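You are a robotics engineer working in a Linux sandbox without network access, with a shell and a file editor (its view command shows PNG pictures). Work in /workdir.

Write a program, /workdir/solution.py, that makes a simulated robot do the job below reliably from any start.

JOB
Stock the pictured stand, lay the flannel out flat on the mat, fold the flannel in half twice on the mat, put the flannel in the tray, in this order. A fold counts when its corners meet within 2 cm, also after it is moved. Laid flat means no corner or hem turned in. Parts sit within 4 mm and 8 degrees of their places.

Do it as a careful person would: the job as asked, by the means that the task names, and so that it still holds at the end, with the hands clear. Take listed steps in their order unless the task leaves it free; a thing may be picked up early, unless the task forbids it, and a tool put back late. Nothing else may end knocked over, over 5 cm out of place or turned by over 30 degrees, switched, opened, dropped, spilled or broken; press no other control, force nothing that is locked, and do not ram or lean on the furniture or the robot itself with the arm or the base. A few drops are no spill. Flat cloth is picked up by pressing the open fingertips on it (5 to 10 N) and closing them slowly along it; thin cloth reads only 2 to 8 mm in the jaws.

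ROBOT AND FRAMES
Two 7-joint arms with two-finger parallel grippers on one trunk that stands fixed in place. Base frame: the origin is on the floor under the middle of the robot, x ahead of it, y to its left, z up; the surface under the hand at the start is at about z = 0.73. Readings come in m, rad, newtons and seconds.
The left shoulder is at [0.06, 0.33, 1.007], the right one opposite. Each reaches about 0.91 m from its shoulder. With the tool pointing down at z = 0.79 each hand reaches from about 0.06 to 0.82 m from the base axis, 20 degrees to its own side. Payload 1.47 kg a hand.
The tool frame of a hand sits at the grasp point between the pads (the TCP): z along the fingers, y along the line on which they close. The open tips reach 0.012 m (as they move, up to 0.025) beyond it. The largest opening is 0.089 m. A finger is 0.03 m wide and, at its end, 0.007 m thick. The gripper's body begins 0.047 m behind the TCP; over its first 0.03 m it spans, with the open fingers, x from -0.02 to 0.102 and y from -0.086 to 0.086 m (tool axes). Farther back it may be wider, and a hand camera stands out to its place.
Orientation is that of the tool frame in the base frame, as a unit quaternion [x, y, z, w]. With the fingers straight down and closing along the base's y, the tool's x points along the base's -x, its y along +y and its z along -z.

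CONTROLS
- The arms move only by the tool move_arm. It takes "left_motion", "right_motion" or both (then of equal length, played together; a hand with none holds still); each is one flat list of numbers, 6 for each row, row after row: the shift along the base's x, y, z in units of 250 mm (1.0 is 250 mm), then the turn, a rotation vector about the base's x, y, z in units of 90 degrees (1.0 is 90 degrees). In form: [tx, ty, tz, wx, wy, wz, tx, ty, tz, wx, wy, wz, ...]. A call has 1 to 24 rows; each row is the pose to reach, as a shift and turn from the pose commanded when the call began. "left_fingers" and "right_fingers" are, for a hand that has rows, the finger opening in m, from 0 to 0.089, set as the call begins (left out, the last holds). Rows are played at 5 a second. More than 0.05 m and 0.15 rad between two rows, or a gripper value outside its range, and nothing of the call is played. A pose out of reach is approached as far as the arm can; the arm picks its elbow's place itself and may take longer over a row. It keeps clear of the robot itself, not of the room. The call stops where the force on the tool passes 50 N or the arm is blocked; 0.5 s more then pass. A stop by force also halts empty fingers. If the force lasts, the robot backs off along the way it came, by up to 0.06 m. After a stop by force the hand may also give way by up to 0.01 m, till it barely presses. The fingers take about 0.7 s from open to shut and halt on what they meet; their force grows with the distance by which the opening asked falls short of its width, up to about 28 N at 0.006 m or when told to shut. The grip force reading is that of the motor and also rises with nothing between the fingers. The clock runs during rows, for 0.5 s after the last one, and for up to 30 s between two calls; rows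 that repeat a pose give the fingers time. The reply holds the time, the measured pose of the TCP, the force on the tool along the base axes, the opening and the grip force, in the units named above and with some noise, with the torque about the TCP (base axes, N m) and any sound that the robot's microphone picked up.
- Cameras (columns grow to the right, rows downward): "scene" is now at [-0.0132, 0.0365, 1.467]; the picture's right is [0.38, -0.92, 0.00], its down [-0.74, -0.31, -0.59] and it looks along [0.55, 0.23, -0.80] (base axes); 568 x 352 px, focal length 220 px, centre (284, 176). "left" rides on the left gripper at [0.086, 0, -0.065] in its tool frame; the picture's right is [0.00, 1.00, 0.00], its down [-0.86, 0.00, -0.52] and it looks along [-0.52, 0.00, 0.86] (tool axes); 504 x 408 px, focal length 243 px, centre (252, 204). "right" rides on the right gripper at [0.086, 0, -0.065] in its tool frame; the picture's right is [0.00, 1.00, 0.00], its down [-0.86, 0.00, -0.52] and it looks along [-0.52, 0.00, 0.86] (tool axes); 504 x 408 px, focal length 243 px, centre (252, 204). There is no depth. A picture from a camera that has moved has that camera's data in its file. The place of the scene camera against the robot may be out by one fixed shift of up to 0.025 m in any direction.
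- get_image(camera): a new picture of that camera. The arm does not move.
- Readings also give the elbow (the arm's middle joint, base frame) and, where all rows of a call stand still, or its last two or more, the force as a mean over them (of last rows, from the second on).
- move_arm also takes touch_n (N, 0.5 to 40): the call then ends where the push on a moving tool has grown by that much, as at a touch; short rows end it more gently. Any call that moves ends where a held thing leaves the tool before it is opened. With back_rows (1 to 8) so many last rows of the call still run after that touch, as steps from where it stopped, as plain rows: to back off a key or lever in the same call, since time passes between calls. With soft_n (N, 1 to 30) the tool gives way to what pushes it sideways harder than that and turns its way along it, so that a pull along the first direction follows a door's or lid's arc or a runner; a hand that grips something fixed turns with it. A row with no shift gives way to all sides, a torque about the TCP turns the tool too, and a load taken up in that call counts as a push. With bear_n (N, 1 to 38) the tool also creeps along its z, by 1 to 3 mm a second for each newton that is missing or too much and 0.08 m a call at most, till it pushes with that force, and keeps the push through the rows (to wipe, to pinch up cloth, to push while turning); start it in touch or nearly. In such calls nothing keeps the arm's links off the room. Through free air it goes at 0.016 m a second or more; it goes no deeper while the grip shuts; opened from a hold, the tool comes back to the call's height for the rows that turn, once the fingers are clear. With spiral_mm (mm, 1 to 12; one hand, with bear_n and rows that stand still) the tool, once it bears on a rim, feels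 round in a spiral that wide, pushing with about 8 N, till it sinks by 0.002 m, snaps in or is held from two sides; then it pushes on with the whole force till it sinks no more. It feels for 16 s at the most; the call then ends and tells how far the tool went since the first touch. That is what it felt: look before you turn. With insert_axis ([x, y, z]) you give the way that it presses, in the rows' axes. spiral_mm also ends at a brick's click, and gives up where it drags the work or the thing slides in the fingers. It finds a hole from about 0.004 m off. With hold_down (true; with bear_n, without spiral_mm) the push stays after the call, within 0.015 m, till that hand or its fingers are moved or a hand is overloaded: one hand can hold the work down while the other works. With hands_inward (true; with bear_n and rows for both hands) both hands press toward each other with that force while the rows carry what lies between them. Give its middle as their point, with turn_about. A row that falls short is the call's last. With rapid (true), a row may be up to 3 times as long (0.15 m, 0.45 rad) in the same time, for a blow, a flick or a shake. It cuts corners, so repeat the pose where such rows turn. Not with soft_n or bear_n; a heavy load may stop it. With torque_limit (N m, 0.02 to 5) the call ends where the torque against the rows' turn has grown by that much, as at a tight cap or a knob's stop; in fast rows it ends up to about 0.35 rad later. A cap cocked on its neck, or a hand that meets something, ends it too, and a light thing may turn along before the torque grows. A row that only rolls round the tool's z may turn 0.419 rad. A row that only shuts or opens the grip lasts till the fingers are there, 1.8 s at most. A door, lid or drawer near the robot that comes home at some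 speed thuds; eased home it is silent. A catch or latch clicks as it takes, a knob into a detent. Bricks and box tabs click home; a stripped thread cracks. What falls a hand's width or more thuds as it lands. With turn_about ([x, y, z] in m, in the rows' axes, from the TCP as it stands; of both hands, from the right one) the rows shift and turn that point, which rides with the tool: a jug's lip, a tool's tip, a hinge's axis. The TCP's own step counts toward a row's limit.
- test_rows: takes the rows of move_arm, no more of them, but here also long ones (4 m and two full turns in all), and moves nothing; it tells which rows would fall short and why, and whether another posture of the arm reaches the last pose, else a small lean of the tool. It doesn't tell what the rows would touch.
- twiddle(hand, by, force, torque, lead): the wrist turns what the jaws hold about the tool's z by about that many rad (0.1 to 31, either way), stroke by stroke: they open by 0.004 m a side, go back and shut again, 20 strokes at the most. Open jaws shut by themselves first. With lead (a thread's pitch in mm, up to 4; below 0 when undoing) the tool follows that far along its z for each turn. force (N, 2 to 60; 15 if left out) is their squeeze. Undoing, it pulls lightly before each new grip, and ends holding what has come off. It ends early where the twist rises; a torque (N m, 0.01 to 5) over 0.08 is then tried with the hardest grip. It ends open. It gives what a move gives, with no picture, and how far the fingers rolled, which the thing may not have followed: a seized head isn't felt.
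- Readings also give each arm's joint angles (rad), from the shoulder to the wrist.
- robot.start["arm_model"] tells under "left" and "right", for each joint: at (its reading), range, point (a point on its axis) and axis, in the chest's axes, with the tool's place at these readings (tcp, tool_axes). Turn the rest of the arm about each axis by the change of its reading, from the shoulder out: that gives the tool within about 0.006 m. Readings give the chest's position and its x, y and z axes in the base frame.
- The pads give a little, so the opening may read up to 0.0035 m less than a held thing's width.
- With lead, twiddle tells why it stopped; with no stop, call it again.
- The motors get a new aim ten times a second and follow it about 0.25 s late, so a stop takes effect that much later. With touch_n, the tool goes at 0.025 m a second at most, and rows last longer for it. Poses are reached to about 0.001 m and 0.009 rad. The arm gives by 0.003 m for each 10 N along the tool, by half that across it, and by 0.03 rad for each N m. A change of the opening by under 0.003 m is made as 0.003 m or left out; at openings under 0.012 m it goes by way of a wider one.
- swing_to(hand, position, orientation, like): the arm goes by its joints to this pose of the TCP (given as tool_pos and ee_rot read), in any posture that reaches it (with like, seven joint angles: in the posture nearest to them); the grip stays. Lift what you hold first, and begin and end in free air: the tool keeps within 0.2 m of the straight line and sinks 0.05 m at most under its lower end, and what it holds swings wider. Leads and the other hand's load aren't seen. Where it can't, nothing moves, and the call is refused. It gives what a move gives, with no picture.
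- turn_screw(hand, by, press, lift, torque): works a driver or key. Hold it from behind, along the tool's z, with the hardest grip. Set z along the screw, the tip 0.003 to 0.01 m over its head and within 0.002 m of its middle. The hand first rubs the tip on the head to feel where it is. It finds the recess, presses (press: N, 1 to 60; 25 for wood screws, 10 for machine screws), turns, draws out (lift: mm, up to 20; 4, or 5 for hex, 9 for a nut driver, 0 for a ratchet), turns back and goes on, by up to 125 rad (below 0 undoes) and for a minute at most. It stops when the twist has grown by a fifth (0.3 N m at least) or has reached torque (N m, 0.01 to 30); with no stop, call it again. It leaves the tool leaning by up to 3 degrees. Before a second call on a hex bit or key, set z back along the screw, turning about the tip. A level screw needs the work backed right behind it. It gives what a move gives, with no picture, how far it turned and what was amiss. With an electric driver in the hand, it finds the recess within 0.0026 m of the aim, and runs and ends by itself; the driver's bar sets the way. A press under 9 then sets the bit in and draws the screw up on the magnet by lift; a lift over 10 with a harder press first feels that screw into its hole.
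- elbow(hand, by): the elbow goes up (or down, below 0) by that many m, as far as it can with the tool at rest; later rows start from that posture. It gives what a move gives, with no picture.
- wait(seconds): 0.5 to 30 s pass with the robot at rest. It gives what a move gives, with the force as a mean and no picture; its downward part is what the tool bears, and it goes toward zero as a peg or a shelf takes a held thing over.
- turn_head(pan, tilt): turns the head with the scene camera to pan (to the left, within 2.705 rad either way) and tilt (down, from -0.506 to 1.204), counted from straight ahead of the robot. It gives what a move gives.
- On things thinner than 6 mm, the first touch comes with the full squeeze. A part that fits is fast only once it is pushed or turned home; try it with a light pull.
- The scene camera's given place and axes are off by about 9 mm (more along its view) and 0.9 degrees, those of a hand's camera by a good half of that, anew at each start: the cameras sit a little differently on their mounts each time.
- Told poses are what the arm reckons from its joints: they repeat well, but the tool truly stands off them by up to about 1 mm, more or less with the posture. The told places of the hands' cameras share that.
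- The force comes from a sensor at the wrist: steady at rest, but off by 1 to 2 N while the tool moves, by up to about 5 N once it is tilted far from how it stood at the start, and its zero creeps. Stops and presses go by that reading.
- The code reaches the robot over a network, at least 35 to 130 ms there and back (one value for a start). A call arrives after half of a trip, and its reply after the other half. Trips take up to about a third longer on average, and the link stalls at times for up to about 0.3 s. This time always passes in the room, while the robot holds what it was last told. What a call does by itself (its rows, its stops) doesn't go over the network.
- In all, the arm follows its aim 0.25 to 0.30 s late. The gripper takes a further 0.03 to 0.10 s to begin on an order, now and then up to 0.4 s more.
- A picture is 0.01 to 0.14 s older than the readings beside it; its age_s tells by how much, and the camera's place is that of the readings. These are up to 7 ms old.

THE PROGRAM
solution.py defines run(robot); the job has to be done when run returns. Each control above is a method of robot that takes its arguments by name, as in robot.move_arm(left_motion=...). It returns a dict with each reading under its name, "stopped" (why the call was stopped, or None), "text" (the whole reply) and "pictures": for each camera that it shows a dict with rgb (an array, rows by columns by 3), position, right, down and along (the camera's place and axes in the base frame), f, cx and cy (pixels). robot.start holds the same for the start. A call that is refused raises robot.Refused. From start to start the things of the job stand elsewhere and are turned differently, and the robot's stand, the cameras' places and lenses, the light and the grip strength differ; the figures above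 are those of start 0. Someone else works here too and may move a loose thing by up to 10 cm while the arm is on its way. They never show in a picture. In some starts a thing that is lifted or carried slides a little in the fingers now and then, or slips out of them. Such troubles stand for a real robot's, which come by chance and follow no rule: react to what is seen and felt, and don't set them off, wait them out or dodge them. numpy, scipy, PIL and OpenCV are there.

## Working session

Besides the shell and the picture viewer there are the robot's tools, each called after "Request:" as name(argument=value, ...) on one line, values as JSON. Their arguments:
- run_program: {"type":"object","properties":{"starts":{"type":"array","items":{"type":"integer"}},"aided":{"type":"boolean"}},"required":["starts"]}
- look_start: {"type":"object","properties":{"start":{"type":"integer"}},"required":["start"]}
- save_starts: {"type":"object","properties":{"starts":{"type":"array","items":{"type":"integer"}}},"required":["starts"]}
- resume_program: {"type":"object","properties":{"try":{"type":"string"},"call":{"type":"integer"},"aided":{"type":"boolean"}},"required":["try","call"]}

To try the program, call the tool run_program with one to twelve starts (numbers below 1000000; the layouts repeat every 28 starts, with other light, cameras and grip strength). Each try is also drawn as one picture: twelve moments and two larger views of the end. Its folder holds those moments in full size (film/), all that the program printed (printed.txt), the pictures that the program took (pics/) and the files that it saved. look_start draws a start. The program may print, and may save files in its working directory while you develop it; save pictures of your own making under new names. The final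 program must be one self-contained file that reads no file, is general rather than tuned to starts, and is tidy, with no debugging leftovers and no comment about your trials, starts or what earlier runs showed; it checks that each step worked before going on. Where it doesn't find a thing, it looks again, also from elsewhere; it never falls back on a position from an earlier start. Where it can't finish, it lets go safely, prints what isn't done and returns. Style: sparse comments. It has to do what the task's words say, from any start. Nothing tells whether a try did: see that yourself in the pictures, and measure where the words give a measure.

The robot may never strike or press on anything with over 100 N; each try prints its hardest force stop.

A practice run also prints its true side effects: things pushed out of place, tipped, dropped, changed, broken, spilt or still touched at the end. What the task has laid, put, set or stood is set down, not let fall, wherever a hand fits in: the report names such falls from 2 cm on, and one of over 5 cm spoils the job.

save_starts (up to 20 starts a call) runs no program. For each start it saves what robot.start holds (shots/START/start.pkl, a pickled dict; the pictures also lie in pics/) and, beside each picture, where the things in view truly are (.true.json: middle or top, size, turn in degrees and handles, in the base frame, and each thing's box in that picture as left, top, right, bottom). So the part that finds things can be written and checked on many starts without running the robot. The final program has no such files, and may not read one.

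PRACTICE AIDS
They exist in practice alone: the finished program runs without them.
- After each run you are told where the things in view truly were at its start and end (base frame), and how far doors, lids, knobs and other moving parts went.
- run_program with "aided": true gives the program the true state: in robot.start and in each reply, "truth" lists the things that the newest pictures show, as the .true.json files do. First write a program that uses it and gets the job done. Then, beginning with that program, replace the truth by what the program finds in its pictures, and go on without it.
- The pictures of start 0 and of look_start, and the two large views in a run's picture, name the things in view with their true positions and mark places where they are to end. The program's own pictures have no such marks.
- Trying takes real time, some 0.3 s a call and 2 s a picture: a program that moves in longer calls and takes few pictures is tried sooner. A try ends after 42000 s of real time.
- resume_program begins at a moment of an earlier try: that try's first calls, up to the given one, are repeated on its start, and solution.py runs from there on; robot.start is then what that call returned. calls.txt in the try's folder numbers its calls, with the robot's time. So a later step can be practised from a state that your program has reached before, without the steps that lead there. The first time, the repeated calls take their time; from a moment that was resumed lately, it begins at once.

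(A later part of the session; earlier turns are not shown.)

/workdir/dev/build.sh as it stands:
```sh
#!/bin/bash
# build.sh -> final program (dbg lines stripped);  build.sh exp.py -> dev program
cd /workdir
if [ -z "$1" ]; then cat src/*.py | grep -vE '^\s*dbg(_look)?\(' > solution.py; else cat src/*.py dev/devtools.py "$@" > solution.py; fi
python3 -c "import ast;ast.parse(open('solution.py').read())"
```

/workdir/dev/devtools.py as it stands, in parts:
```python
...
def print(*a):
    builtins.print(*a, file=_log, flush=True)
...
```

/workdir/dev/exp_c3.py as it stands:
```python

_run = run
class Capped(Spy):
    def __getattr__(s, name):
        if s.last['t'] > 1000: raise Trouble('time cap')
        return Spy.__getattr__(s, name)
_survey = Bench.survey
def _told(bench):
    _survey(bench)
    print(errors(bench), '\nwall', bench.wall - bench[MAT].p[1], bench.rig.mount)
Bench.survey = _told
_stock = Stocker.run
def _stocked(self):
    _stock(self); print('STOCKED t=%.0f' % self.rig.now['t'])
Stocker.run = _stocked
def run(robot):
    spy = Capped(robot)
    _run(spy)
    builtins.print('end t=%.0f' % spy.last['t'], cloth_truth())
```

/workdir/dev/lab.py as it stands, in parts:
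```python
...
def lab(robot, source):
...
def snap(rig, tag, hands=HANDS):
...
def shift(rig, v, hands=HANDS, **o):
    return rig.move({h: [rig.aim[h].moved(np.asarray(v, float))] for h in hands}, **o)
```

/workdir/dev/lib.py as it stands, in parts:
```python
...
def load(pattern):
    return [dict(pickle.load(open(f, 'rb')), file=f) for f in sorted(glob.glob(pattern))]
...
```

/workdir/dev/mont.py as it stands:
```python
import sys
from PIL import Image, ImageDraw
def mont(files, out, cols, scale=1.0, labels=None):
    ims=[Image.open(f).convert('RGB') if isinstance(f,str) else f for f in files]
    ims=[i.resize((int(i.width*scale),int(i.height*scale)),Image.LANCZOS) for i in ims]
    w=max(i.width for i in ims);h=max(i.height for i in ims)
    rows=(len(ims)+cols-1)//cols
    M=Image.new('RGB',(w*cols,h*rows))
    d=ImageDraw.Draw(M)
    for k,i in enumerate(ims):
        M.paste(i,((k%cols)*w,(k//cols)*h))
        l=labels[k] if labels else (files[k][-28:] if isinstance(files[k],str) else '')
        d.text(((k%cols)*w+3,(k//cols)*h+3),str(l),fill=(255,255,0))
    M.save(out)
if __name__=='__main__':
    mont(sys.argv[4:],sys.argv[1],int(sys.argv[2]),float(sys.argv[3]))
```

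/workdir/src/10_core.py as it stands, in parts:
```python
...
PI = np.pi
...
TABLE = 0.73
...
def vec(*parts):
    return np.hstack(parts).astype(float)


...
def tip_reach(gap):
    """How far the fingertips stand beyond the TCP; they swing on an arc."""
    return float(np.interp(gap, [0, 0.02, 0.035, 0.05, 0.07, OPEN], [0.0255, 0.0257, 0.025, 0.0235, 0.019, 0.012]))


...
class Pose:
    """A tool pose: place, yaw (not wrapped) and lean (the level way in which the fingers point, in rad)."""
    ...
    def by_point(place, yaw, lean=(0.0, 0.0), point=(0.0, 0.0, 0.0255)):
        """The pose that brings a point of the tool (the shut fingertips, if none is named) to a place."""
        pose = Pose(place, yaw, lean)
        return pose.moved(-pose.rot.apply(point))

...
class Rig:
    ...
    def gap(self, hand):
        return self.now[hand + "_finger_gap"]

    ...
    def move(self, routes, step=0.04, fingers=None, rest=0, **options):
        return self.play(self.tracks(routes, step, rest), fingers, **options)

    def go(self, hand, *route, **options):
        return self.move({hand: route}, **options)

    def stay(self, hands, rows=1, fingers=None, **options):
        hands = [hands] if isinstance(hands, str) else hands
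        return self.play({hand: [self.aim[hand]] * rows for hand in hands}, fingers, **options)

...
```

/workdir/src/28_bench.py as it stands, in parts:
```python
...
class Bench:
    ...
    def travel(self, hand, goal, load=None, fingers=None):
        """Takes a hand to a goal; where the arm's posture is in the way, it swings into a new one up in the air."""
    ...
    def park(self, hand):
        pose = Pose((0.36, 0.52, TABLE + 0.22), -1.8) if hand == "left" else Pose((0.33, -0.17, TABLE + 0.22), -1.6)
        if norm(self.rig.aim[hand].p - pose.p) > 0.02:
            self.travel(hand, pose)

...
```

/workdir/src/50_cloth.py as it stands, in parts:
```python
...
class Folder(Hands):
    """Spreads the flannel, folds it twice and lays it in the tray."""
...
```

```bash
cd /workdir; for s in 65 66 67 69 70 74; do echo "== $s"; grep -E "STOCKED|STEP|outline|Trouble|!!|not " runs/035_start$s/log.txt | sed -e 's/np.float64//g' -e 's/array//g' | cut -c1-150 | awk '/^STEP/{printf "   <%s %s %s\n", $(NF-3), $(NF-1), $NF; next} /^outline/{printf "%s", $0; next} {print}'; done
```

```text
== 65
!! 102 ['press_lid', 'stock'] ['heard: snap', 'stopped in row 5 (left hand): the force on the tool passed its limit at 77 N (the readings are from aft
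STOCKED t=212
outline 0.189 uneven 281.5 [0.1734 0.1913] open 0.18 top 0.812  own 329,242,15 360,180,1 507,123,1 497,309,1outline 0.515 uneven 165.6 [0.3181 0.2548] open 0.51 top 0.783  own 230,39,49 341,19,4 475,277,1 272,320,1   <flat 0 t=340
outline 0.911 uneven 36.8 [0.3397 0.3204] open 0.9 top 0.752  own 573,44,1 261,40,16 269,353,3 531,363,21   <flat 0 t=405
outline 0.923 uneven 37.0 [0.3231 0.3419] open 0.9 top 0.747  own 251,361,6 221,43,7 542,52,3 579,314,1   <flat 0 t=475
outline 0.920 uneven 59.8 [0.3428 0.3318] open 0.9 top 0.75  own 589,322,6 261,350,6 310,35,1 530,11,1   <flat 0 t=552
outline 0.964 uneven 19.5 [0.3279 0.3426] open 0.94 top 0.748  own 250,361,8 237,54,17 540,21,1 579,320,1   <flat 0 t=614
outline 1.006 uneven 12.6 [0.342  0.3384] open 0.98 top 0.747  own 589,351,1 586,28,1 257,13,4 270,334,17   <flat 1 t=689
outline 0.502 uneven 194.3 [0.1712 0.3496] open 0.49 top 0.756 PAIRS 22 35 own 601,78,8 582,88,3 256,80,4 285,100,1   <once 2 t=739
outline 0.310 uneven 234.3 [0.2138 0.2263] open 0.32 top 0.764 PAIRS 23 51 own 528,188,7 466,98,2 464,75,1 478,195,2   <again 0 t=792
outline 0.360 uneven 218.9 [0.2123 0.2487] open 0.36 top 0.776  own 478,314,10 340,120,27 525,126,1 519,227,1   <flat 0 t=822
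outline 0.729 uneven 90.8 [0.2676 0.3384] open 0.71 top 0.757  own 555,252,10 256,276,17 230,64,1 499,59,1   <flat 0 t=896
outline 0.851 uneven 50.0 [0.3434 0.3063] open 0.84 top 0.755  own 293,361,7 261,63,25 528,2,1 537,317,1   <flat 0 t=966
The flannel is not folded and in the tray: time cap.
    if s.last['t'] > 1000: raise Trouble('time cap')
<run_path>.Trouble: time cap
== 66
STOCKED t=232
outline 0.312 uneven 237.9 [0.2025 0.2419] open 0.3 top 0.796  own 439,368,16 483,309,1 604,194,1 647,417,1outline 0.169 uneven 299.9 [0.1723 0.1612] open 0.16 top 0.799 PAIRS 41 54 own 443,312,2 461,206,1 525,282,1 497,312,1   <flat 0 t=337
outline 0.599 uneven 182.7 [0.3356 0.3126] open 0.59 top 0.761  own 576,233,16 328,146,1 484,310,3 409,515,1   <flat 0 t=426
outline 0.645 uneven 150.6 [0.3067 0.3309] open 0.65 top 0.771  own 349,468,1 377,187,21 517,241,36 656,348,11   <flat 0 t=497
outline 0.545 uneven 152.3 [0.3139 0.284 ] open 0.56 top 0.776  own 318,456,5 367,170,15 512,250,1 594,371,11   <flat 0 t=561
outline 0.219 uneven 273.3 [0.1909 0.1914] open 0.21 top 0.784 PAIRS 31 48 own 542,371,1 494,212,1 562,327,1 512,362,3   <flat 0 t=592
outline 0.227 uneven 258.8 [0.224  0.1911] open 0.23 top 0.781 PAIRS 39 57 own 479,398,15 448,255,1 499,281,5 442,385,18   <flat 0 t=624
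outline 0.285 uneven 310.6 [0.3334 0.148 ] open 0.3 top 0.773  own 335,469,8 359,162,1 430,183,3 366,439,25   <flat 0 t=706
!! 502 ['travel', 'hover'] ['right hand out of reach, approached as far as the arm can: row 2 (row 2: the arm would meet the other arm; short by 0.028
!! 503 ['let_go', 'run'] ['right hand out of reach, approached as far as the arm can: row 1 (row 1: the arm would meet the other arm; short by 0.03 m 
!! 505 ['travel', 'park'] ['right hand out of reach, approached as far as the arm can: row 1 (row 1: the arm would meet the other arm; short by 0.027 
outline 0.300 uneven 234.6 [0.3387 0.1486] open 0.3 top 0.772 PAIRS 14 52 own 416,433,12 429,128,1 425,133,13 438,387,22   <flat 0 t=799
!! 538 ['travel', 'hover'] ['right hand out of reach, approached as far as the arm can: row 3 (row 3: the arm would meet the other arm; short by 0.009
!! 539 ['let_go', 'run'] ['right hand out of reach, approached as far as the arm can: row 1 (row 1: the arm would meet the other arm; short by 0.03 m 
outline 0.301 uneven 234.2 [0.3259 0.1452] open 0.3 top 0.771 PAIRS 19 59 own 400,453,12 440,135,1 428,145,11 432,405,23   <flat 0 t=843
outline 0.197 uneven 276.3 [0.2033 0.1704] open 0.2 top 0.792  own 565,340,5 460,276,6 522,237,1 531,352,33   <flat 0 t=874
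outline 0.430 uneven 191.0 [0.3755 0.2187] open 0.43 top 0.758  own 355,481,1 520,253,1 294,165,8 491,265,1   <flat 0 t=963
The flannel is not folded and in the tray: time cap.
    if s.last['t'] > 1000: raise Trouble('time cap')
<run_path>.Trouble: time cap
== 67
STOCKED t=246
outline 0.187 uneven 272.7 [0.1828 0.1792] open 0.19 top 0.814  own 417,348,15 468,295,1 631,266,1 558,435,5outline 0.175 uneven 279.1 [0.1569 0.1848] open 0.18 top 0.787  own 251,301,1 361,285,1 444,301,1 389,398,1   <flat 0 t=318
outline 0.217 uneven 262.4 [0.1624 0.226 ] open 0.22 top 0.781  own 199,305,-9 316,276,1 452,304,1 359,384,1   <flat 0 t=353
outline 0.242 uneven 254.1 [0.169  0.2294] open 0.25 top 0.778  own 189,344,-14 318,288,1 456,342,1 374,413,1   <flat 0 t=394
outline 0.520 uneven 210.2 [0.3139 0.2383] open 0.54 top 0.766  own 438,457,1 302,220,1 352,373,13 198,544,-74   <flat 0 t=474
outline 0.295 uneven 238.8 [0.2232 0.1908] open 0.29 top 0.785  own 436,396,6 437,314,1 360,354,23 507,408,7   <flat 0 t=537
outline 0.478 uneven 174.7 [0.348  0.2739] open 0.48 top 0.771  own 531,339,2 329,223,19 440,250,14 249,487,15   <flat 0 t=610
outline 0.506 uneven 165.4 [0.348  0.2834] open 0.51 top 0.765  own 531,332,2 319,202,15 418,222,15 248,476,14   <flat 0 t=686
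outline 0.529 uneven 166.5 [0.3519 0.2902] open 0.52 top 0.764  own 538,319,2 306,205,10 399,213,16 258,486,7   <flat 0 t=758
outline 0.536 uneven 167.6 [0.3429 0.2927] open 0.53 top 0.763  own 535,332,2 304,218,18 399,223,16 259,501,18   <flat 0 t=825
outline 0.245 uneven 262.3 [0.2154 0.1789] open 0.24 top 0.789  own 462,366,1 480,260,1 411,320,37 332,381,1   <flat 0 t=861
outline 0.757 uneven 82.2 [0.2987 0.3386] open 0.75 top 0.75  own 223,448,20 248,247,9 575,252,4 494,509,7   <flat 0 t=935
The flannel is not folded and in the tray: time cap.
    outline = self.look(height, top)
    if not rig.can_play({hand: route}):
    if s.last['t'] > 1000: raise Trouble('time cap')
<run_path>.Trouble: time cap
== 69
The stand is not fully stocked: the block was not found.
    _stock(self); print('STOCKED t=%.0f' % self.rig.now['t'])
    raise Trouble(f"the {shape.name} was not found")
<run_path>.Trouble: the block was not found
outline 0.265 uneven 246.1 [0.1863 0.2355] open 0.26 top 0.794  own 377,275,15 407,194,1 537,125,1 553,316,1outline 0.983 uneven 12.9 [0.3408 0.336 ] open 0.98 top 0.745  own 243,19,1 573,27,5 575,358,1 270,338,1   <flat 0 t=476
outline 1.016 uneven 3.9 [0.3429 0.3395] open 0.98 top 0.743  own 586,5,1 250,12,1 247,340,10 576,337,12   <flat 1 t=548
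outline 0.510 uneven 182.0 [0.1704 0.3469] open 0.51 top 0.752 PAIRS 11 12 own 596,74,2 260,68,4 250,74,1 586,78,1   <once 2 t=602
outline 0.282 uneven 240.5 [0.1927 0.1947] open 0.28 top 0.764 PAIRS 9 36 own 461,76,3 426,75,11 485,141,2 488,149,1   <again 0 t=653
outline 0.283 uneven 240.1 [0.1563 0.2468] open 0.27 top 0.779  own 387,91,2 498,113,7 529,181,12 526,200,29   <flat 0 t=684
!! 465 ['carry', 'lay'] ['right hand out of reach, approached as far as the arm can: row 14 (row 14: joint 1 at its end (1 is at the shoulder); short 
!! 466 ['carry', 'let_go'] ['right hand out of reach, approached as far as the arm can: row 1 (row 1: joint 1 at its end (1 is at the shoulder); short
outline 0.210 uneven 271.8 [0.2712 0.1257] open 0.21 top 0.812  own 528,158,17 565,268,9 532,258,15 448,120,1   <flat 0 t=737
outline 0.194 uneven 269.9 [0.2127 0.1374] open 0.2 top 0.802 PAIRS 18 40 own 366,172,4 382,280,9 370,267,11 389,140,1   <flat 0 t=775
outline 0.437 uneven 188.8 [0.3564 0.2548] open 0.43 top 0.766  own 496,234,1 224,340,27 493,196,15 285,10,23   <flat 0 t=844
outline 0.317 uneven 232.2 [0.1696 0.2811] open 0.31 top 0.775  own 540,101,1 417,256,18 398,199,36 434,148,1   <flat 0 t=876
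outline 0.490 uneven 170.7 [0.3276 0.2405] open 0.49 top 0.756  own 242,39,11 480,258,2 350,264,17 280,280,1   <flat 0 t=958
The flannel is not folded and in the tray: time cap.
    if not self.carry(self.lifting(pair, spot, span), way, 0.035, rest=2):
    if s.last['t'] > 1000: raise Trouble('time cap')
<run_path>.Trouble: time cap
== 70
STOCKED t=248
outline 0.256 uneven 249.3 [0.1763 0.233 ] open 0.25 top 0.798  own 346,301,5 396,266,1 542,213,1 522,406,2outline 0.756 uneven 94.3 [0.319  0.3458] open 0.74 top 0.759  own 201,130,14 514,188,6 452,459,1 314,422,2   <flat 0 t=359
outline 0.996 uneven 4.1 [0.339  0.3406] open 0.98 top 0.742  own 237,128,6 235,460,9 567,468,10 564,138,4   <flat 1 t=433
outline 0.506 uneven 170.2 [0.1704 0.3416] open 0.49 top 0.742  own 235,148,5 304,215,1 575,151,1 563,149,7   <once 2 t=483
outline 0.263 uneven 247.0 [0.1707 0.1772] open 0.26 top 0.757 ALL 23 own 450,143,1 462,154,1 467,148,1 449,144,14   <again 3 t=538
outline 0.266 uneven 245.8 [0.1754 0.1759] open 0.27 top 0.759 ALL 25 own 459,-104,5 464,-100,5 466,-102,6 444,-110,14   <tray 4 t=600
== 74
STOCKED t=210
outline 0.210 uneven 265.6 [0.1877 0.181 ] open 0.2 top 0.794  own 413,238,1 435,162,1 571,91,1 580,275,1outline 0.743 uneven 86.2 [0.3077 0.3286] open 0.72 top 0.767  own 236,87,1 531,116,4 460,381,1 240,341,37   <flat 0 t=318
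outline 0.932 uneven 33.0 [0.3385 0.3409] open 0.92 top 0.755  own 235,75,11 255,401,15 587,384,1 525,57,1   <flat 0 t=391
outline 1.008 uneven 1.0 [0.3385 0.3401] open 0.99 top 0.741  own 582,66,1 584,398,3 253,404,9 252,73,8   <flat 1 t=468
outline 0.473 uneven 191.3 [0.1914 0.3413] open 0.48 top 0.763 PAIRS 12 35 own 546,82,3 558,82,1 254,217,1 265,249,11   <once 0 t=527
outline 0.217 uneven 272.6 [0.1902 0.1765] open 0.21 top 0.806 PAIRS 27 41 own 388,143,2 362,149,1 356,222,1 375,258,1   <flat 0 t=562
outline 0.204 uneven 266.6 [0.217  0.1498] open 0.21 top 0.784 PAIRS 36 44 own 368,141,1 383,174,1 342,221,11 351,264,7   <flat 0 t=598
outline 0.469 uneven 189.3 [0.3582 0.2461] open 0.46 top 0.769  own 254,53,17 470,244,1 394,391,15 365,334,1   <flat 0 t=680
outline 0.984 uneven 9.9 [0.3337 0.3442] open 0.97 top 0.747  own 257,79,4 262,405,17 580,413,1 575,88,16   <flat 1 t=746
outline 0.518 uneven 172.7 [0.185  0.3456] open 0.51 top 0.748 PAIRS 13 51 own 271,177,2 272,228,1 588,215,2 591,215,15   <once 2 t=797
outline 0.287 uneven 238.8 [0.2064 0.1847] open 0.29 top 0.762 PAIRS 24 46 own 444,79,2 487,192,13 483,216,12 473,113,12   <again 0 t=852
outline 0.319 uneven 228.3 [0.18  0.244] open 0.31 top 0.768  own 532,189,1 443,247,1 429,284,14 354,161,14   <flat 0 t=881
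outline 0.711 uneven 96.7 [0.2621 0.3475] open 0.68 top 0.769  own 249,370,17 563,320,17 472,135,24 215,185,8   <flat 0 t=949
The flannel is not folded and in the tray: time cap.
    if s.last['t'] > 1000: raise Trouble('time cap')
<run_path>.Trouble: time cap
```

```bash
cd /workdir; cat dev/pm.py dev/tops.py dev/cu.py; ls runs/035_start56/ | grep -E "dbg(high|down|shut)|look|view_of" | tr '\n' ' ' | cut -c1-3000
```

```text
import sys,pickle
from PIL import Image
sys.path.insert(0,'/workdir/dev')
from mont import mont
fs=sys.argv[3:]
mont([Image.fromarray(pickle.load(open(f,'rb'))['rgb']) for f in fs],'/workdir/view/a.png',int(sys.argv[1]),float(sys.argv[2]),[f.split('/',1)[1][:-4] for f in fs])
"""tops.py cols cell run... : the top views of the cloth, one row per run"""
import sys; sys.path.insert(0,'/workdir/dev')
from lib import *
cols=int(sys.argv[1]); px=int(sys.argv[2]); ims=[];lab=[]
for r in sys.argv[3:]:
    vs=[v for v in views_of('runs/'+r,'p*_left_view_of.pkl') if 'flannel' in v.truth]
    vs=[v for v in vs if norm(v.eye[:2]-v.truth['flannel']['centre'][:2])<.25]
    for v in vs[-cols:] if cols<0 else vs[:cols]:
        T=v.truth['flannel']; pl=Plan(T['centre'],.46,.46/px,.732); im=pl.draw(v,v.rgb)[0]
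        for k,q in enumerate(T['own_corners']):
            x=tuple(pl.pixel(v.on_plane(v.project(q),.732)).round().astype(int).tolist()); cv2.circle(im,x,2,(255,255,0)); cv2.putText(im,str(k),(x[0]+3,x[1]),0,.35,(255,255,0))
        ims.append(im);lab.append('%s %s %.2f'%(r.split('start')[1],v.file.split('/')[-1][:4],T['lies_open']))
    while len(ims)%cols: ims.append(np.zeros((px,px,3),np.uint8));lab.append('')
show(ims,cols,1,lab)
"""cu.py hand tags runs...: bright close-ups between the jaws"""
import pickle, cv2, numpy as np, glob, sys
rows=[]; tags=sys.argv[2].split(',')
for r in sys.argv[3:]:
    ims=[]
    for t in tags:
        fs=sorted(glob.glob('/workdir/runs/%s*/p*%s_dbg%s.pkl'%(r,sys.argv[1],t.split(':')[0]))); k=int(t.split(':')[1]) if ':' in t else 0
        im=pickle.load(open(fs[k],'rb'))['rgb'][190:330,202:302].astype(np.float32)/255 if len(fs)>k else np.zeros((140,100,3))
        im=(np.clip(im*1.3,0,1)**0.5*255).astype(np.uint8); w=min(300,1600//len(tags))
        im=cv2.resize(im,(w,int(w*1.3)),interpolation=cv2.INTER_CUBIC); cv2.putText(im,r+' '+t,(4,14),0,.45,(255,255,0),1); ims.append(im)
    rows.append(np.hstack(ims))
cv2.imwrite('/workdir/view/a.png',np.vstack(rows)[...,::-1])
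p020_left_view_of.pkl p023_left_view_of.pkl p039_left_view_of.pkl p042_left_view_of.pkl p045_left_view_of.pkl p048_left_view_of.pkl p072_left_view_of.pkl p075_left_view_of.pkl p105_left_view_of.pkl p108_left_view_of.pkl p137_left_view_of.pkl p140_left_view_of.pkl p164_left_view_of.pkl p167_left_view_of.pkl p172_right_view_of.pkl p177_left_view_of.pkl p192_right_dbgshut.pkl p204_left_dbgshut.pkl p219_left_view_of.pkl p233_right_dbgshut.pkl p245_left_dbgshut.pkl p261_left_view_of.pkl p272_left_dbgshut.pkl p288_right_dbgshut.pkl p304_left_view_of.pkl p319_left_dbgshut.pkl p320_right_dbgshut.pkl p323_left_dbghigh.pkl p324_right_dbghigh.pkl p327_left_dbgdown.pkl p328_right_dbgdown.pkl p335_left_view_of.pkl p352_left_dbgshut.pkl p353_right_dbgshut.pkl p356_left_dbghigh.pkl p357_right_dbghigh.pkl p360_left_dbgdown.pkl p361_right_dbgdown.pkl p369_left_view_of.pkl p380_left_dbgshut.pkl p388_left_view_of.pkl p398_left_dbgshut.pkl p406_left_view_of.pkl p417_left_dbgshut.pkl p432_right_dbgshut.pkl p447_left_view_of.pkl p460_right_dbgshut.pkl p472_left_dbgshut.pkl p487_left_view_of.pkl p504_right_dbgshut.pkl p516_left_dbgshut.pkl p532_left_view_of.pkl p546_right_dbgshut.pkl p558_left_dbgshut.pkl p574_left_view_of.pkl p589_left_dbgshut.pkl p590_right_dbgshut.pkl p593_left_dbghigh.pkl p594_right_dbghigh.pkl p597_left_dbgdown.pkl p598_right_dbgdown.pkl p605_left_view_of.pkl p622_left_dbgshut.pkl p623_right_dbgshut.pkl p626_left_dbghigh.pkl p627_right_dbghigh.pkl p630_left_dbgdown.pkl p631_right_dbgdown.pkl p639_left_view_of.pkl 
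```

```bash
cd /workdir; for s in 56 57 59 60 61 64 65 69 70 74; do echo "== $s"; awk '/fold the flannel once -> 2/{p=1} p{print} /fold the flannel again/{p=0}' runs/035_start$s/log.txt | grep -vE "STEP|unmoved" | sed -e 's/np.float64//g' -e 's/array//g' | cut -c1-210; done
```

```text
== 56
plan [(0.01)] [0.4257 0.1574] [-1. -0.] [(([0.5006, 0.239 ]), (-1.56)), (([0.5019, 0.0686]), (-4.7))]
  shut [0.0039, 0.0027]
shut open 0.48 top 0.753 PAIRS 8 14 own 654,73,1 351,76,6 339,80,1 657,80,1 [] []
pinch True ['left', 'right'] [0.0039, 0.0027]
high open 0.08 top 0.938 ALL 84 own 608,84,42 598,81,43 621,143,1 623,149,1 [([0.6196, 0.23  , 0.9196]), ([0.6187, 0.0847, 0.9212])] [0.0039, 0.0027]
down open 0.28 top 0.764 PAIRS 4 17 own 512,78,1 495,76,2 551,159,3 552,163,3 [([0.3603, 0.229 , 0.7417]), ([0.3601, 0.0855, 0.7407])] [0.0045, 0.0027]
outline 0.294 uneven 236.4 [0.1937 0.2121] open 0.29 top 0.763 PAIRS 3 18 own 513,78,1 495,76,2 551,159,4 552,162,3
plan [(0.01)] [0.4257 0.1574] [-1. -0.] [(([0.5009, 0.2378]), (-1.57)), (([0.5009, 0.0686]), (-4.71))]
  shut [0.0039, 0.0033]
shut open 0.48 top 0.753 PAIRS 20 23 own 646,69,9 354,73,19 341,77,1 658,83,2 [] []
pinch True ['left', 'right'] [0.0039, 0.0033]
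high open 0.09 top 0.938 PAIRS 12 22 own 608,86,45 589,76,48 635,152,1 640,163,1 [([0.6198, 0.2295, 0.9188]), ([0.6191, 0.0854, 0.921 ])] [0.0039, 0.0033]
down open 0.27 top 0.77 PAIRS 18 27 own 510,79,9 494,78,1 531,174,4 554,188,1 [([0.3609, 0.2283, 0.7416]), ([0.36  , 0.0858, 0.74  ])] [0.0039, 0.0036]
outline 0.286 uneven 239.3 [0.1882 0.2139] open 0.28 top 0.769 PAIRS 17 27 own 510,79,9 495,79,1 531,174,4 554,188,1
== 57
plan [(0.0)] [0.3895 0.1574] [-1. -0.] [(([0.4495, 0.239 ]), (-1.58)), (([0.4482, 0.071 ]), (-4.72))]
  shut [0.004, 0.0063]
shut open 0.45 top 0.752 PAIRS 5 6 own 296,73,5 297,76,1 600,75,1 595,73,3 [] []
pinch True ['left', 'right'] [0.004, 0.0063]
high open 0.06 top 0.936 ALL 23 own 565,73,39 578,80,34 580,81,34 586,79,45 [([0.583 , 0.2284, 0.9194]), ([0.5838, 0.0865, 0.9189])] [0.004, 0.0063]
down open 0.24 top 0.757 ALL 13 own 466,71,1 475,79,1 477,78,2 470,76,5 [([0.3237, 0.2282, 0.7404]), ([0.324 , 0.0861, 0.7401])] [0.004, 0.0063]
outline 0.261 uneven 247.5 [0.174 0.174] open 0.26 top 0.748 ALL 13 own 466,71,1 475,79,1 477,78,2 470,76,5
== 59
plan [(0.0)] [0.3851 0.1583] [-1. -0.] [(([0.3854, 0.2387]), (-1.57)), (([0.3847, 0.0707]), (-4.72))]
  shut [0.0036, 0.0025]
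shut open 0.46 top 0.754 PAIRS 11 31 own 233,74,9 228,79,1 550,87,1 525,92,18 [] []
pinch True ['left', 'right'] [0.0036, 0.0025]
high open 0.1 top 0.936 PAIRS 40 50 own 564,74,41 531,163,1 575,140,1 600,86,52 [([0.579 , 0.2289, 0.9186]), ([0.5796, 0.0874, 0.9203])] [0.0036, 0.0025]
down open 0.28 top 0.764 PAIRS 33 39 own 448,62,1 481,150,1 511,151,14 463,95,15 [([0.3201, 0.2289, 0.7417]), ([0.3192, 0.0889, 0.7413])] [0.0039, 0.0025]
outline 0.297 uneven 238.2 [0.2015 0.2129] open 0.29 top 0.764 PAIRS 32 38 own 448,61,1 481,148,1 511,150,11 463,93,15
== 60
plan [(0.04)] [0.4242 0.1958] [-1. -0.] [(([0.4829, 0.2714]), (-1.58)), (([0.4814, 0.1024]), (-4.72))]
  shut [0.0029, 0.0091]
shut open 0.47 top 0.759 PAIRS 37 51 own 328,120,8 357,98,13 645,123,1 601,132,26 [] []
pinch True ['left', 'right'] [0.0029, 0.0091]
high open 0.11 top 0.94 PAIRS 37 58 own 593,129,40 574,216,5 607,200,1 643,130,70 [([0.6181, 0.2681, 0.919 ]), ([0.6183, 0.1246, 0.9221])] [0.0029, 0.0091]
down open 0.27 top 0.768 PAIRS 29 30 own 504,136,1 523,240,1 551,234,1 484,140,23 [([0.3594, 0.2669, 0.7416]), ([0.3576, 0.1243, 0.74  ])] [0.0029, 0.0091]
outline 0.294 uneven 245.3 [0.2071 0.2203] open 0.3 top 0.767 PAIRS 28 31 own 504,136,1 524,241,1 554,232,1 486,140,22
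== 61
plan [(0.0)] [0.3889 0.1578] [-1. -0.] [(([0.4235, 0.237 ]), (-1.56)), (([0.4258, 0.069 ]), (-4.7))]
  shut [0.004, 0.0025]
shut open 0.46 top 0.753 PAIRS 11 24 own 269,79,1 284,73,19 578,74,2 580,85,1 [] []
pinch True ['left', 'right'] [0.004, 0.0025]
high open 0.09 top 0.937 PAIRS 28 30 own 574,138,1 567,74,52 592,77,39 602,150,1 [([0.5828, 0.229 , 0.9189]), ([0.5821, 0.0855, 0.9197])] [0.004, 0.0025]
down open 0.28 top 0.759 PAIRS 13 26 own 506,162,1 448,67,1 473,74,1 508,149,1 [([0.3243, 0.2284, 0.742 ]), ([0.323 , 0.0864, 0.7403])] [0.004, 0.0025]
outline 0.294 uneven 236.4 [0.2009 0.2044] open 0.3 top 0.761 PAIRS 13 26 own 506,162,1 448,67,1 473,74,1 508,149,1
== 64
plan [(0.01)] [0.3892 0.1955] [-1. -0.] [(([0.449 , 0.2747]), (-1.58)), (([0.4483, 0.1091]), (-4.72))]
  shut [0.0036, 0.0023]
shut open 0.47 top 0.753 PAIRS 9 17 own 297,109,13 297,114,5 607,114,1 591,113,5 [] []
pinch True ['left', 'right'] [0.0036, 0.0023]
high open 0.1 top 0.938 ALL 88 own 554,109,44 568,180,1 573,183,1 601,117,51 [([0.5838, 0.2658, 0.9201]), ([0.5835, 0.1245, 0.9212])] [0.0036, 0.0023]
down open 0.27 top 0.76 ALL 84 own 463,107,1 490,187,1 514,173,1 467,123,2 [([0.3233, 0.2653, 0.7408]), ([0.3243, 0.1253, 0.7403])] [0.0039, 0.0023]
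outline 0.290 uneven 238.8 [0.1917 0.2072] open 0.3 top 0.76 ALL 84 own 463,107,1 490,187,1 514,173,1 467,123,2
== 65
plan [(0.0)] [0.3884 0.1587] [-1. -0.] [(([0.433 , 0.2367]), (-1.61)), (([0.4264, 0.0671]), (-4.75))]
  shut [0.0036, 0.0023]
shut open 0.46 top 0.755 PAIRS 23 31 own 590,81,8 568,85,3 274,75,5 298,95,1 [] []
pinch True ['left', 'right'] [0.0036, 0.0023]
high open 0.11 top 0.938 PAIRS 28 37 own 569,165,1 578,96,51 558,79,40 547,195,1 [([0.5827, 0.2309, 0.9195]), ([0.5829, 0.0862, 0.9195])] [0.0036, 0.0023]
down open 0.3 top 0.761 PAIRS 23 49 own 526,189,7 466,98,2 464,75,1 478,195,3 [([0.323 , 0.2296, 0.7403]), ([0.3226, 0.0864, 0.74  ])] [0.0044, 0.0023]
outline 0.310 uneven 234.3 [0.2138 0.2263] open 0.32 top 0.764 PAIRS 23 51 own 528,188,7 466,98,2 464,75,1 478,195,2
== 69
plan [(0.0)] [0.3744 0.1574] [-1. -0.] [(([0.4176, 0.2328]), (-1.53)), (([0.425 , 0.0639]), (-4.67))]
  shut [0.0032, 0.0024]
shut open 0.47 top 0.753 PAIRS 10 13 own 579,75,2 276,67,4 265,73,1 579,85,1 [] []
pinch True ['left', 'right'] [0.0032, 0.0024]
high open 0.1 top 0.936 ALL 71 own 580,76,38 545,80,45 547,131,8 559,135,11 [([0.5681, 0.2288, 0.9189]), ([0.5687, 0.0851, 0.9189])] [0.0032, 0.0024]
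down open 0.28 top 0.769 PAIRS 9 36 own 460,76,4 425,76,11 485,141,2 488,149,1 [([0.3119, 0.2282, 0.7433]), ([0.309 , 0.0858, 0.7399])] [0.0032, 0.0024]
outline 0.282 uneven 240.5 [0.1927 0.1947] open 0.28 top 0.764 PAIRS 9 36 own 461,76,3 426,75,11 485,141,2 488,149,1
== 70
plan [(0.04)] [0.3825 0.2328] [-1. -0.] [(([0.4041, 0.3144]), (-1.57)), (([0.4041, 0.1476]), (-4.71))]
  shut [0.0038, 0.0063]
shut open 0.46 top 0.755  own 253,146,5 318,214,1 553,145,1 540,144,7 [] []
pinch True ['left', 'right'] [0.0038, 0.0038]
high open 0.07 top 0.942 ALL 44 own 562,145,45 584,153,44 585,150,38 603,147,61 [([0.5766, 0.3037, 0.9197]), ([0.5759, 0.1618, 0.923 ])] [0.0038, 0.0038]
down open 0.24 top 0.762 ALL 23 own 450,143,1 462,154,1 467,148,1 448,144,13 [([0.3171, 0.3035, 0.7406]), ([0.3192, 0.1642, 0.7446])] [0.0046, 0.0049]
outline 0.263 uneven 247.0 [0.1707 0.1772] open 0.26 top 0.757 ALL 23 own 450,143,1 462,154,1 467,148,1 449,144,14
== 74
plan [(0.01)] [0.3896 0.1828] [-1. -0.] [(([0.4255, 0.3603]), (-1.53)), (([0.4324, 0.1899]), (-4.67))]
  shut [0.0032, 0.0028]
shut open 0.47 top 0.756 PAIRS 12 53 own 289,176,2 288,229,1 573,211,3 573,208,15 [] []
pinch True ['left', 'right'] [0.0032, 0.0028]
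high open 0.1 top 0.938 PAIRS 18 22 own 567,95,44 560,177,21 568,182,6 581,111,49 [([0.5835, 0.2544, 0.9186]), ([0.5841, 0.1104, 0.9217])] [0.0032, 0.0028]
down open 0.28 top 0.764 PAIRS 25 44 own 443,79,8 486,191,14 481,215,13 470,113,12 [([0.325 , 0.2544, 0.7418]), ([0.3239, 0.11  , 0.74  ])] [0.0036, 0.0028]
outline 0.287 uneven 238.8 [0.2064 0.1847] open 0.29 top 0.762 PAIRS 24 46 own 444,79,2 487,192,13 483,216,12 473,113,12
```

```bash
cd /workdir; cat dev/exp_l5.py dev/exp_l7.py
```

```text
def run(robot):
    rig, bench = lab(robot, '019_start7'); f = Folder(bench)
    bench.park('left')
    rig.look('left')
    x, y = .436, .149
    trials = [(.04, 14, .012), (.06, 8, .012), (.04, 8, .0), (.04, 8, .03), (.06, 14, .012), (.04, 22, .012), (.075, 8, .012), (.04, 3, .012)]
    for k, (gap, force, overlap) in enumerate(trials):
        pose = lambda z: Pose.by_point((x, y + overlap, z), -1.5 * PI)
        if k == 0: bench.travel('right', pose(TABLE + .03), fingers=gap)
        else: rig.go('right', pose(TABLE + .02), fingers=gap, rest=2)
        rig.go('right', pose(TABLE + .004 - (.0255 - tip_reach(gap))), step=.012, rest=1)
        rig.stay('right', 8, bear_n=force); snap(rig, 'T%dpress' % k, ['right'])
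        n = int(np.ceil((gap - .012) / .008)); openings = np.linspace(gap, .012, n + 1)
        for opening in openings[1:]: rig.stay('right', 2, fingers=opening, bear_n=force)
        snap(rig, 'T%dclosed' % k, ['right'])
        for opening in openings[::-1][2::2].tolist() + [gap + .004]: rig.stay('right', 2, fingers=opening, bear_n=min(force, 8))
        rig.go('right', pose(TABLE + .02), rest=1)
    snap(rig, 'end', ['right'])

def run(robot):
    rig, bench = lab(robot, '019_start7'); f = Folder(bench); f.place = vec(.436, .23)
    gap, gathered, lift = {32: (.052, .026, .004), 33: (.072, .036, .008)}[RUN]
    yaws = {'left': -PI / 2, 'right': -1.5 * PI}; ys = {'left': .303, 'right': .1556}
    pose = lambda h, z: Pose.by_point((.436, ys[h], z), yaws[h])
    bench.park('left')
    for h in HANDS[::-1]: bench.travel(h, pose(h, TABLE + .03), fingers=gap)
    rig.move({h: [pose(h, TABLE + .005 - .0255 + tip_reach(gap))] for h in HANDS}, step=.012, rest=1)
    rig.stay(HANDS, 7, bear_n=8)
    for opening in np.linspace(gap, gathered, 4)[1:]: rig.stay(HANDS, 1, fingers=opening, bear_n=8)
    snap(rig, 'c12', ['right'])
    shift(rig, [0, 0, lift + .0024], rest=1); snap(rig, 'off', ['right'])
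    rig.stay(HANDS, 1, fingers=.012); snap(rig, 'c13', ['right'])
    rig.stay(HANDS, 1, fingers=0); snap(rig, 's0'); print('     N', rig.now['left_finger_force'], rig.now['right_finger_force'])
    for k, up in enumerate((.02, .03, .125)):
        shift(rig, up * UP, step=.018, rest=1); snap(rig, 'up%d' % k)
```

```bash
cd /workdir; cat > /tmp/f2.py <<'EOF'
import pickle, cv2, numpy as np, glob, sys, re
rows=[]
for s in (56,57,59,61,64,65,69,70):
    fs=sorted(glob.glob('/workdir/runs/035_start%d/p*right_dbghigh.pkl'%s)); f=fs[1]; n=int(f.split('/')[-1][1:4])
    sh=[g for g in sorted(glob.glob('/workdir/runs/035_start%d/p*right_dbgshut.pkl'%s)) if int(g.split('/')[-1][1:4])<n][-1]
    pre=[g for g in sorted(glob.glob('/workdir/runs/035_start%d/p*right_*.pkl'%s)) if int(g.split('/')[-1][1:4])<int(sh.split('/')[-1][1:4])][-1]
    ims=[]
    for g,box in ((pre,(120,280,192,312)),(sh,(190,330,202,302)),(f,(190,330,202,302))):
        im=pickle.load(open(g,'rb'))['rgb'][box[0]:box[1],box[2]:box[3]].astype(np.float32)/255
        im=(np.clip(im*1.3,0,1)**0.5*255).astype(np.uint8)
        im=cv2.resize(im,(200,270),interpolation=cv2.INTER_CUBIC); cv2.putText(im,'%d %s'%(s,g.split('_')[-1][:-4]),(4,14),0,.45,(255,255,0),1); ims.append(im)
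    rows.append(np.vstack(ims))
cv2.imwrite('/workdir/view/a.png',np.hstack(rows)[...,::-1])
EOF
python3 /tmp/f2.py
```

```text
(no output)
```

View /workdir/view/a.png

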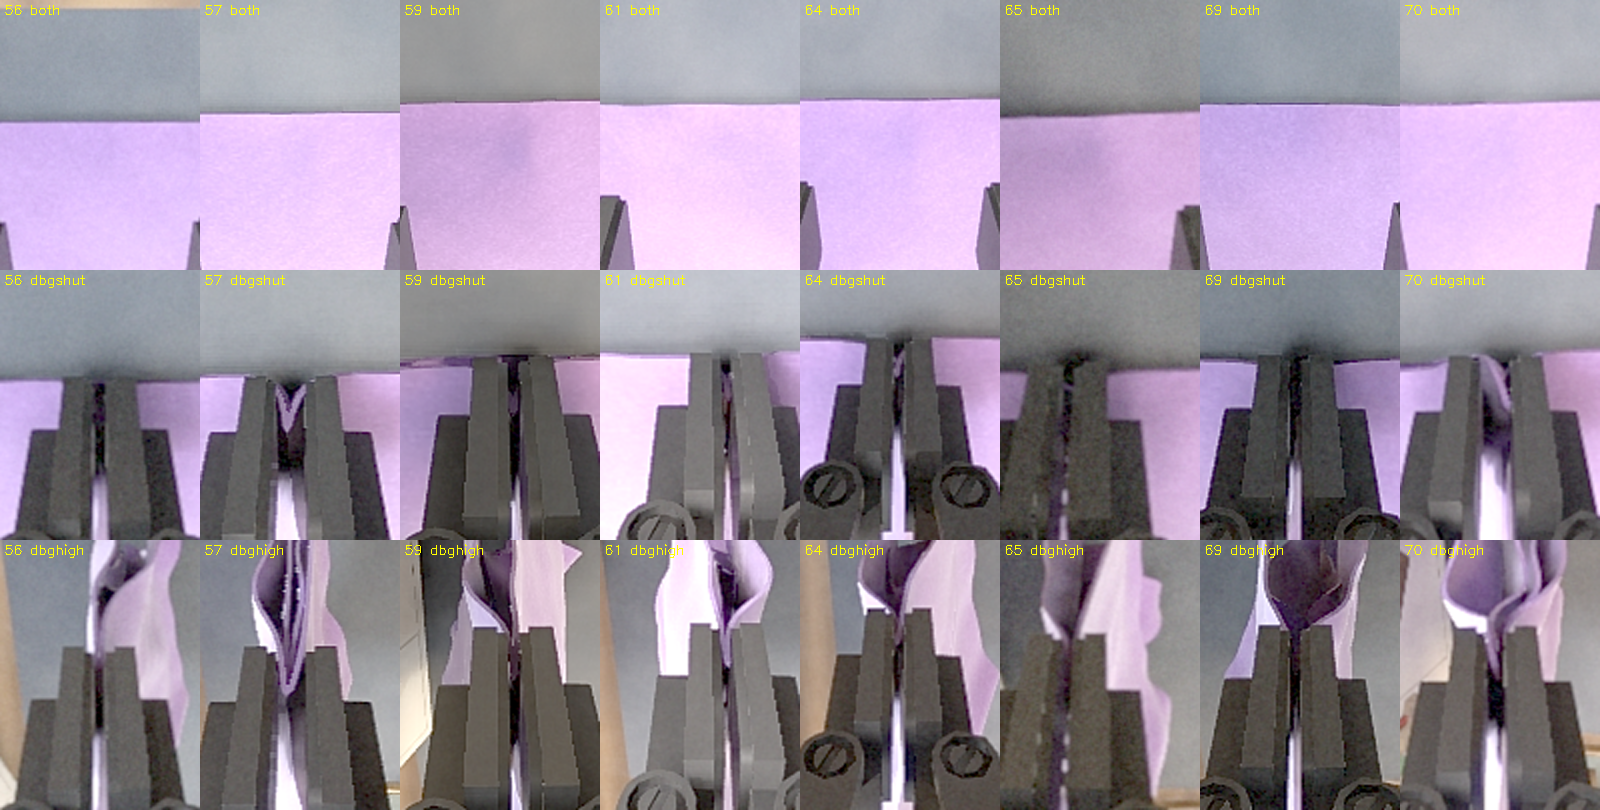

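```bash
cd /workdir
cp -r src dev/src_v3; cat > dev/exp_l8.py <<'EOF'

def run(robot):
    rig, bench = lab(robot, '019_start7'); f = Folder(bench); f.place = vec(.436, .23)
    X = .436; yaws = {'left': -PI / 2, 'right': -1.5 * PI}; ys = {'left': .303, 'right': .1556}
    pose = lambda h, z, dy=0, lean=0: Pose.by_point((X, ys[h] + dy, TABLE + z), yaws[h], (0, lean))
    bench.park('left')
    bench.travel('right', pose('right', .02, -.06, .5), fingers=.07)
    bench.travel('left', pose('left', .03), fingers=.052)
    snap(rig, 'a0', ['right'])
    rig.go('left', pose('left', .005 - .0255 + tip_reach(.052)), step=.012, rest=1)
    rig.stay('left', 7, bear_n=8)
    for opening in np.linspace(.052, .026, 4)[1:]: rig.stay('left', 1, fingers=opening, bear_n=8)
    shift(rig, [0, 0, .0065], ['left'], rest=1); rig.stay('left', 1, fingers=0); snap(rig, 'a1', ['right']); print(rig.gap('left'))
    for k, z in enumerate((.02, .035, .05)):
        rig.go('left', pose('left', z), step=.008, rest=2); snap(rig, 'a%d' % (k + 2), ['right'])
    rig.go('left', pose('left', .05, 0, -.3), step=.008, rest=2); snap(rig, 'a5', ['right'])
    rig.go('right', pose('right', .06, -.03), pose('right', .06), rest=1); snap(rig, 'b0', ['right'])
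    rig.go('right', pose('right', .004 - .0255 + tip_reach(.07)), step=.012, rest=1); snap(rig, 'b1', ['right'])
    rig.stay('right', 5, bear_n=5)
    for opening in np.linspace(.07, .03, 6)[1:]: rig.stay('right', 1, fingers=opening, bear_n=5)
    snap(rig, 'b2', ['right'])
    shift(rig, [0, 0, .007], ['right'], rest=1); rig.stay('right', 1, fingers=0); snap(rig, 'b3', ['right'])
    rig.move({'left': [pose('left', .19)], 'right': [pose('right', .17)]}, step=.02, rest=2); snap(rig, 'b4')
EOF
dev/build.sh dev/lab.py dev/exp_l8.py
```

```text
(no output)
```

Request:
resume_program(try="023_start7", call=166, aided=true)

```text
start 7: the program ran to its end; ended at 316 s after 41 calls; force stops 0; side effects: purple cloth is still touched; picture: runs/036_start7/film.png
truly, at the start (base frame, m): polishing stand middle [0.51, 0.739, 0.751], turned 68.0 degrees; wax tin middle [0.3, 0.522, 0.753], turned -128.0 degrees; buffing block middle [0.368, 0.649, 0.759], turned 68.0 degrees; rouge bar middle [0.317, 0.787, 0.741], turned -180.0 degrees; wax tin lid middle [0.258, 0.658, 0.745], turned -88.0 degrees; flannel middle [0.499, 0.251, 0.748], its own corners [[0.364, 0.293, 0.731], [0.414, 0.239, 0.731], [0.568, 0.157, 0.731], [0.56, 0.377, 0.731]], 32% lying open; mat top [0.45, 0.295, 0.73], turned -90.0 degrees; cloth tray top [0.398, -0.06, 0.734], turned -72.0 degrees; polishing board middle [0.425, 0.64, 0.735], turned -90.0 degrees; tray middle [0.398, -0.06, 0.741], turned -72.0 degrees
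truly, at the end (base frame, m): polishing stand middle [0.51, 0.739, 0.751], turned 68.0 degrees; wax tin middle [0.3, 0.522, 0.753], turned -128.0 degrees; buffing block middle [0.368, 0.649, 0.759], turned 68.0 degrees; rouge bar middle [0.317, 0.787, 0.741], turned -180.0 degrees; wax tin lid middle [0.258, 0.658, 0.745], turned -88.0 degrees; flannel middle [0.439, 0.232, 0.848], its own corners [[0.466, 0.158, 0.766], [0.393, 0.155, 0.796], [0.418, 0.158, 0.767], [0.417, 0.176, 0.779]], 9% lying open; mat top [0.45, 0.295, 0.73], turned -90.0 degrees; cloth tray top [0.395, -0.06, 0.734], turned -82.0 degrees; tray middle [0.395, -0.06, 0.741], turned -82.0 degrees; leaflet middle [0.782, 0.401, 0.863], turned -94.0 degrees; polishing board middle [0.425, 0.64, 0.735], turned -90.0 degrees
```

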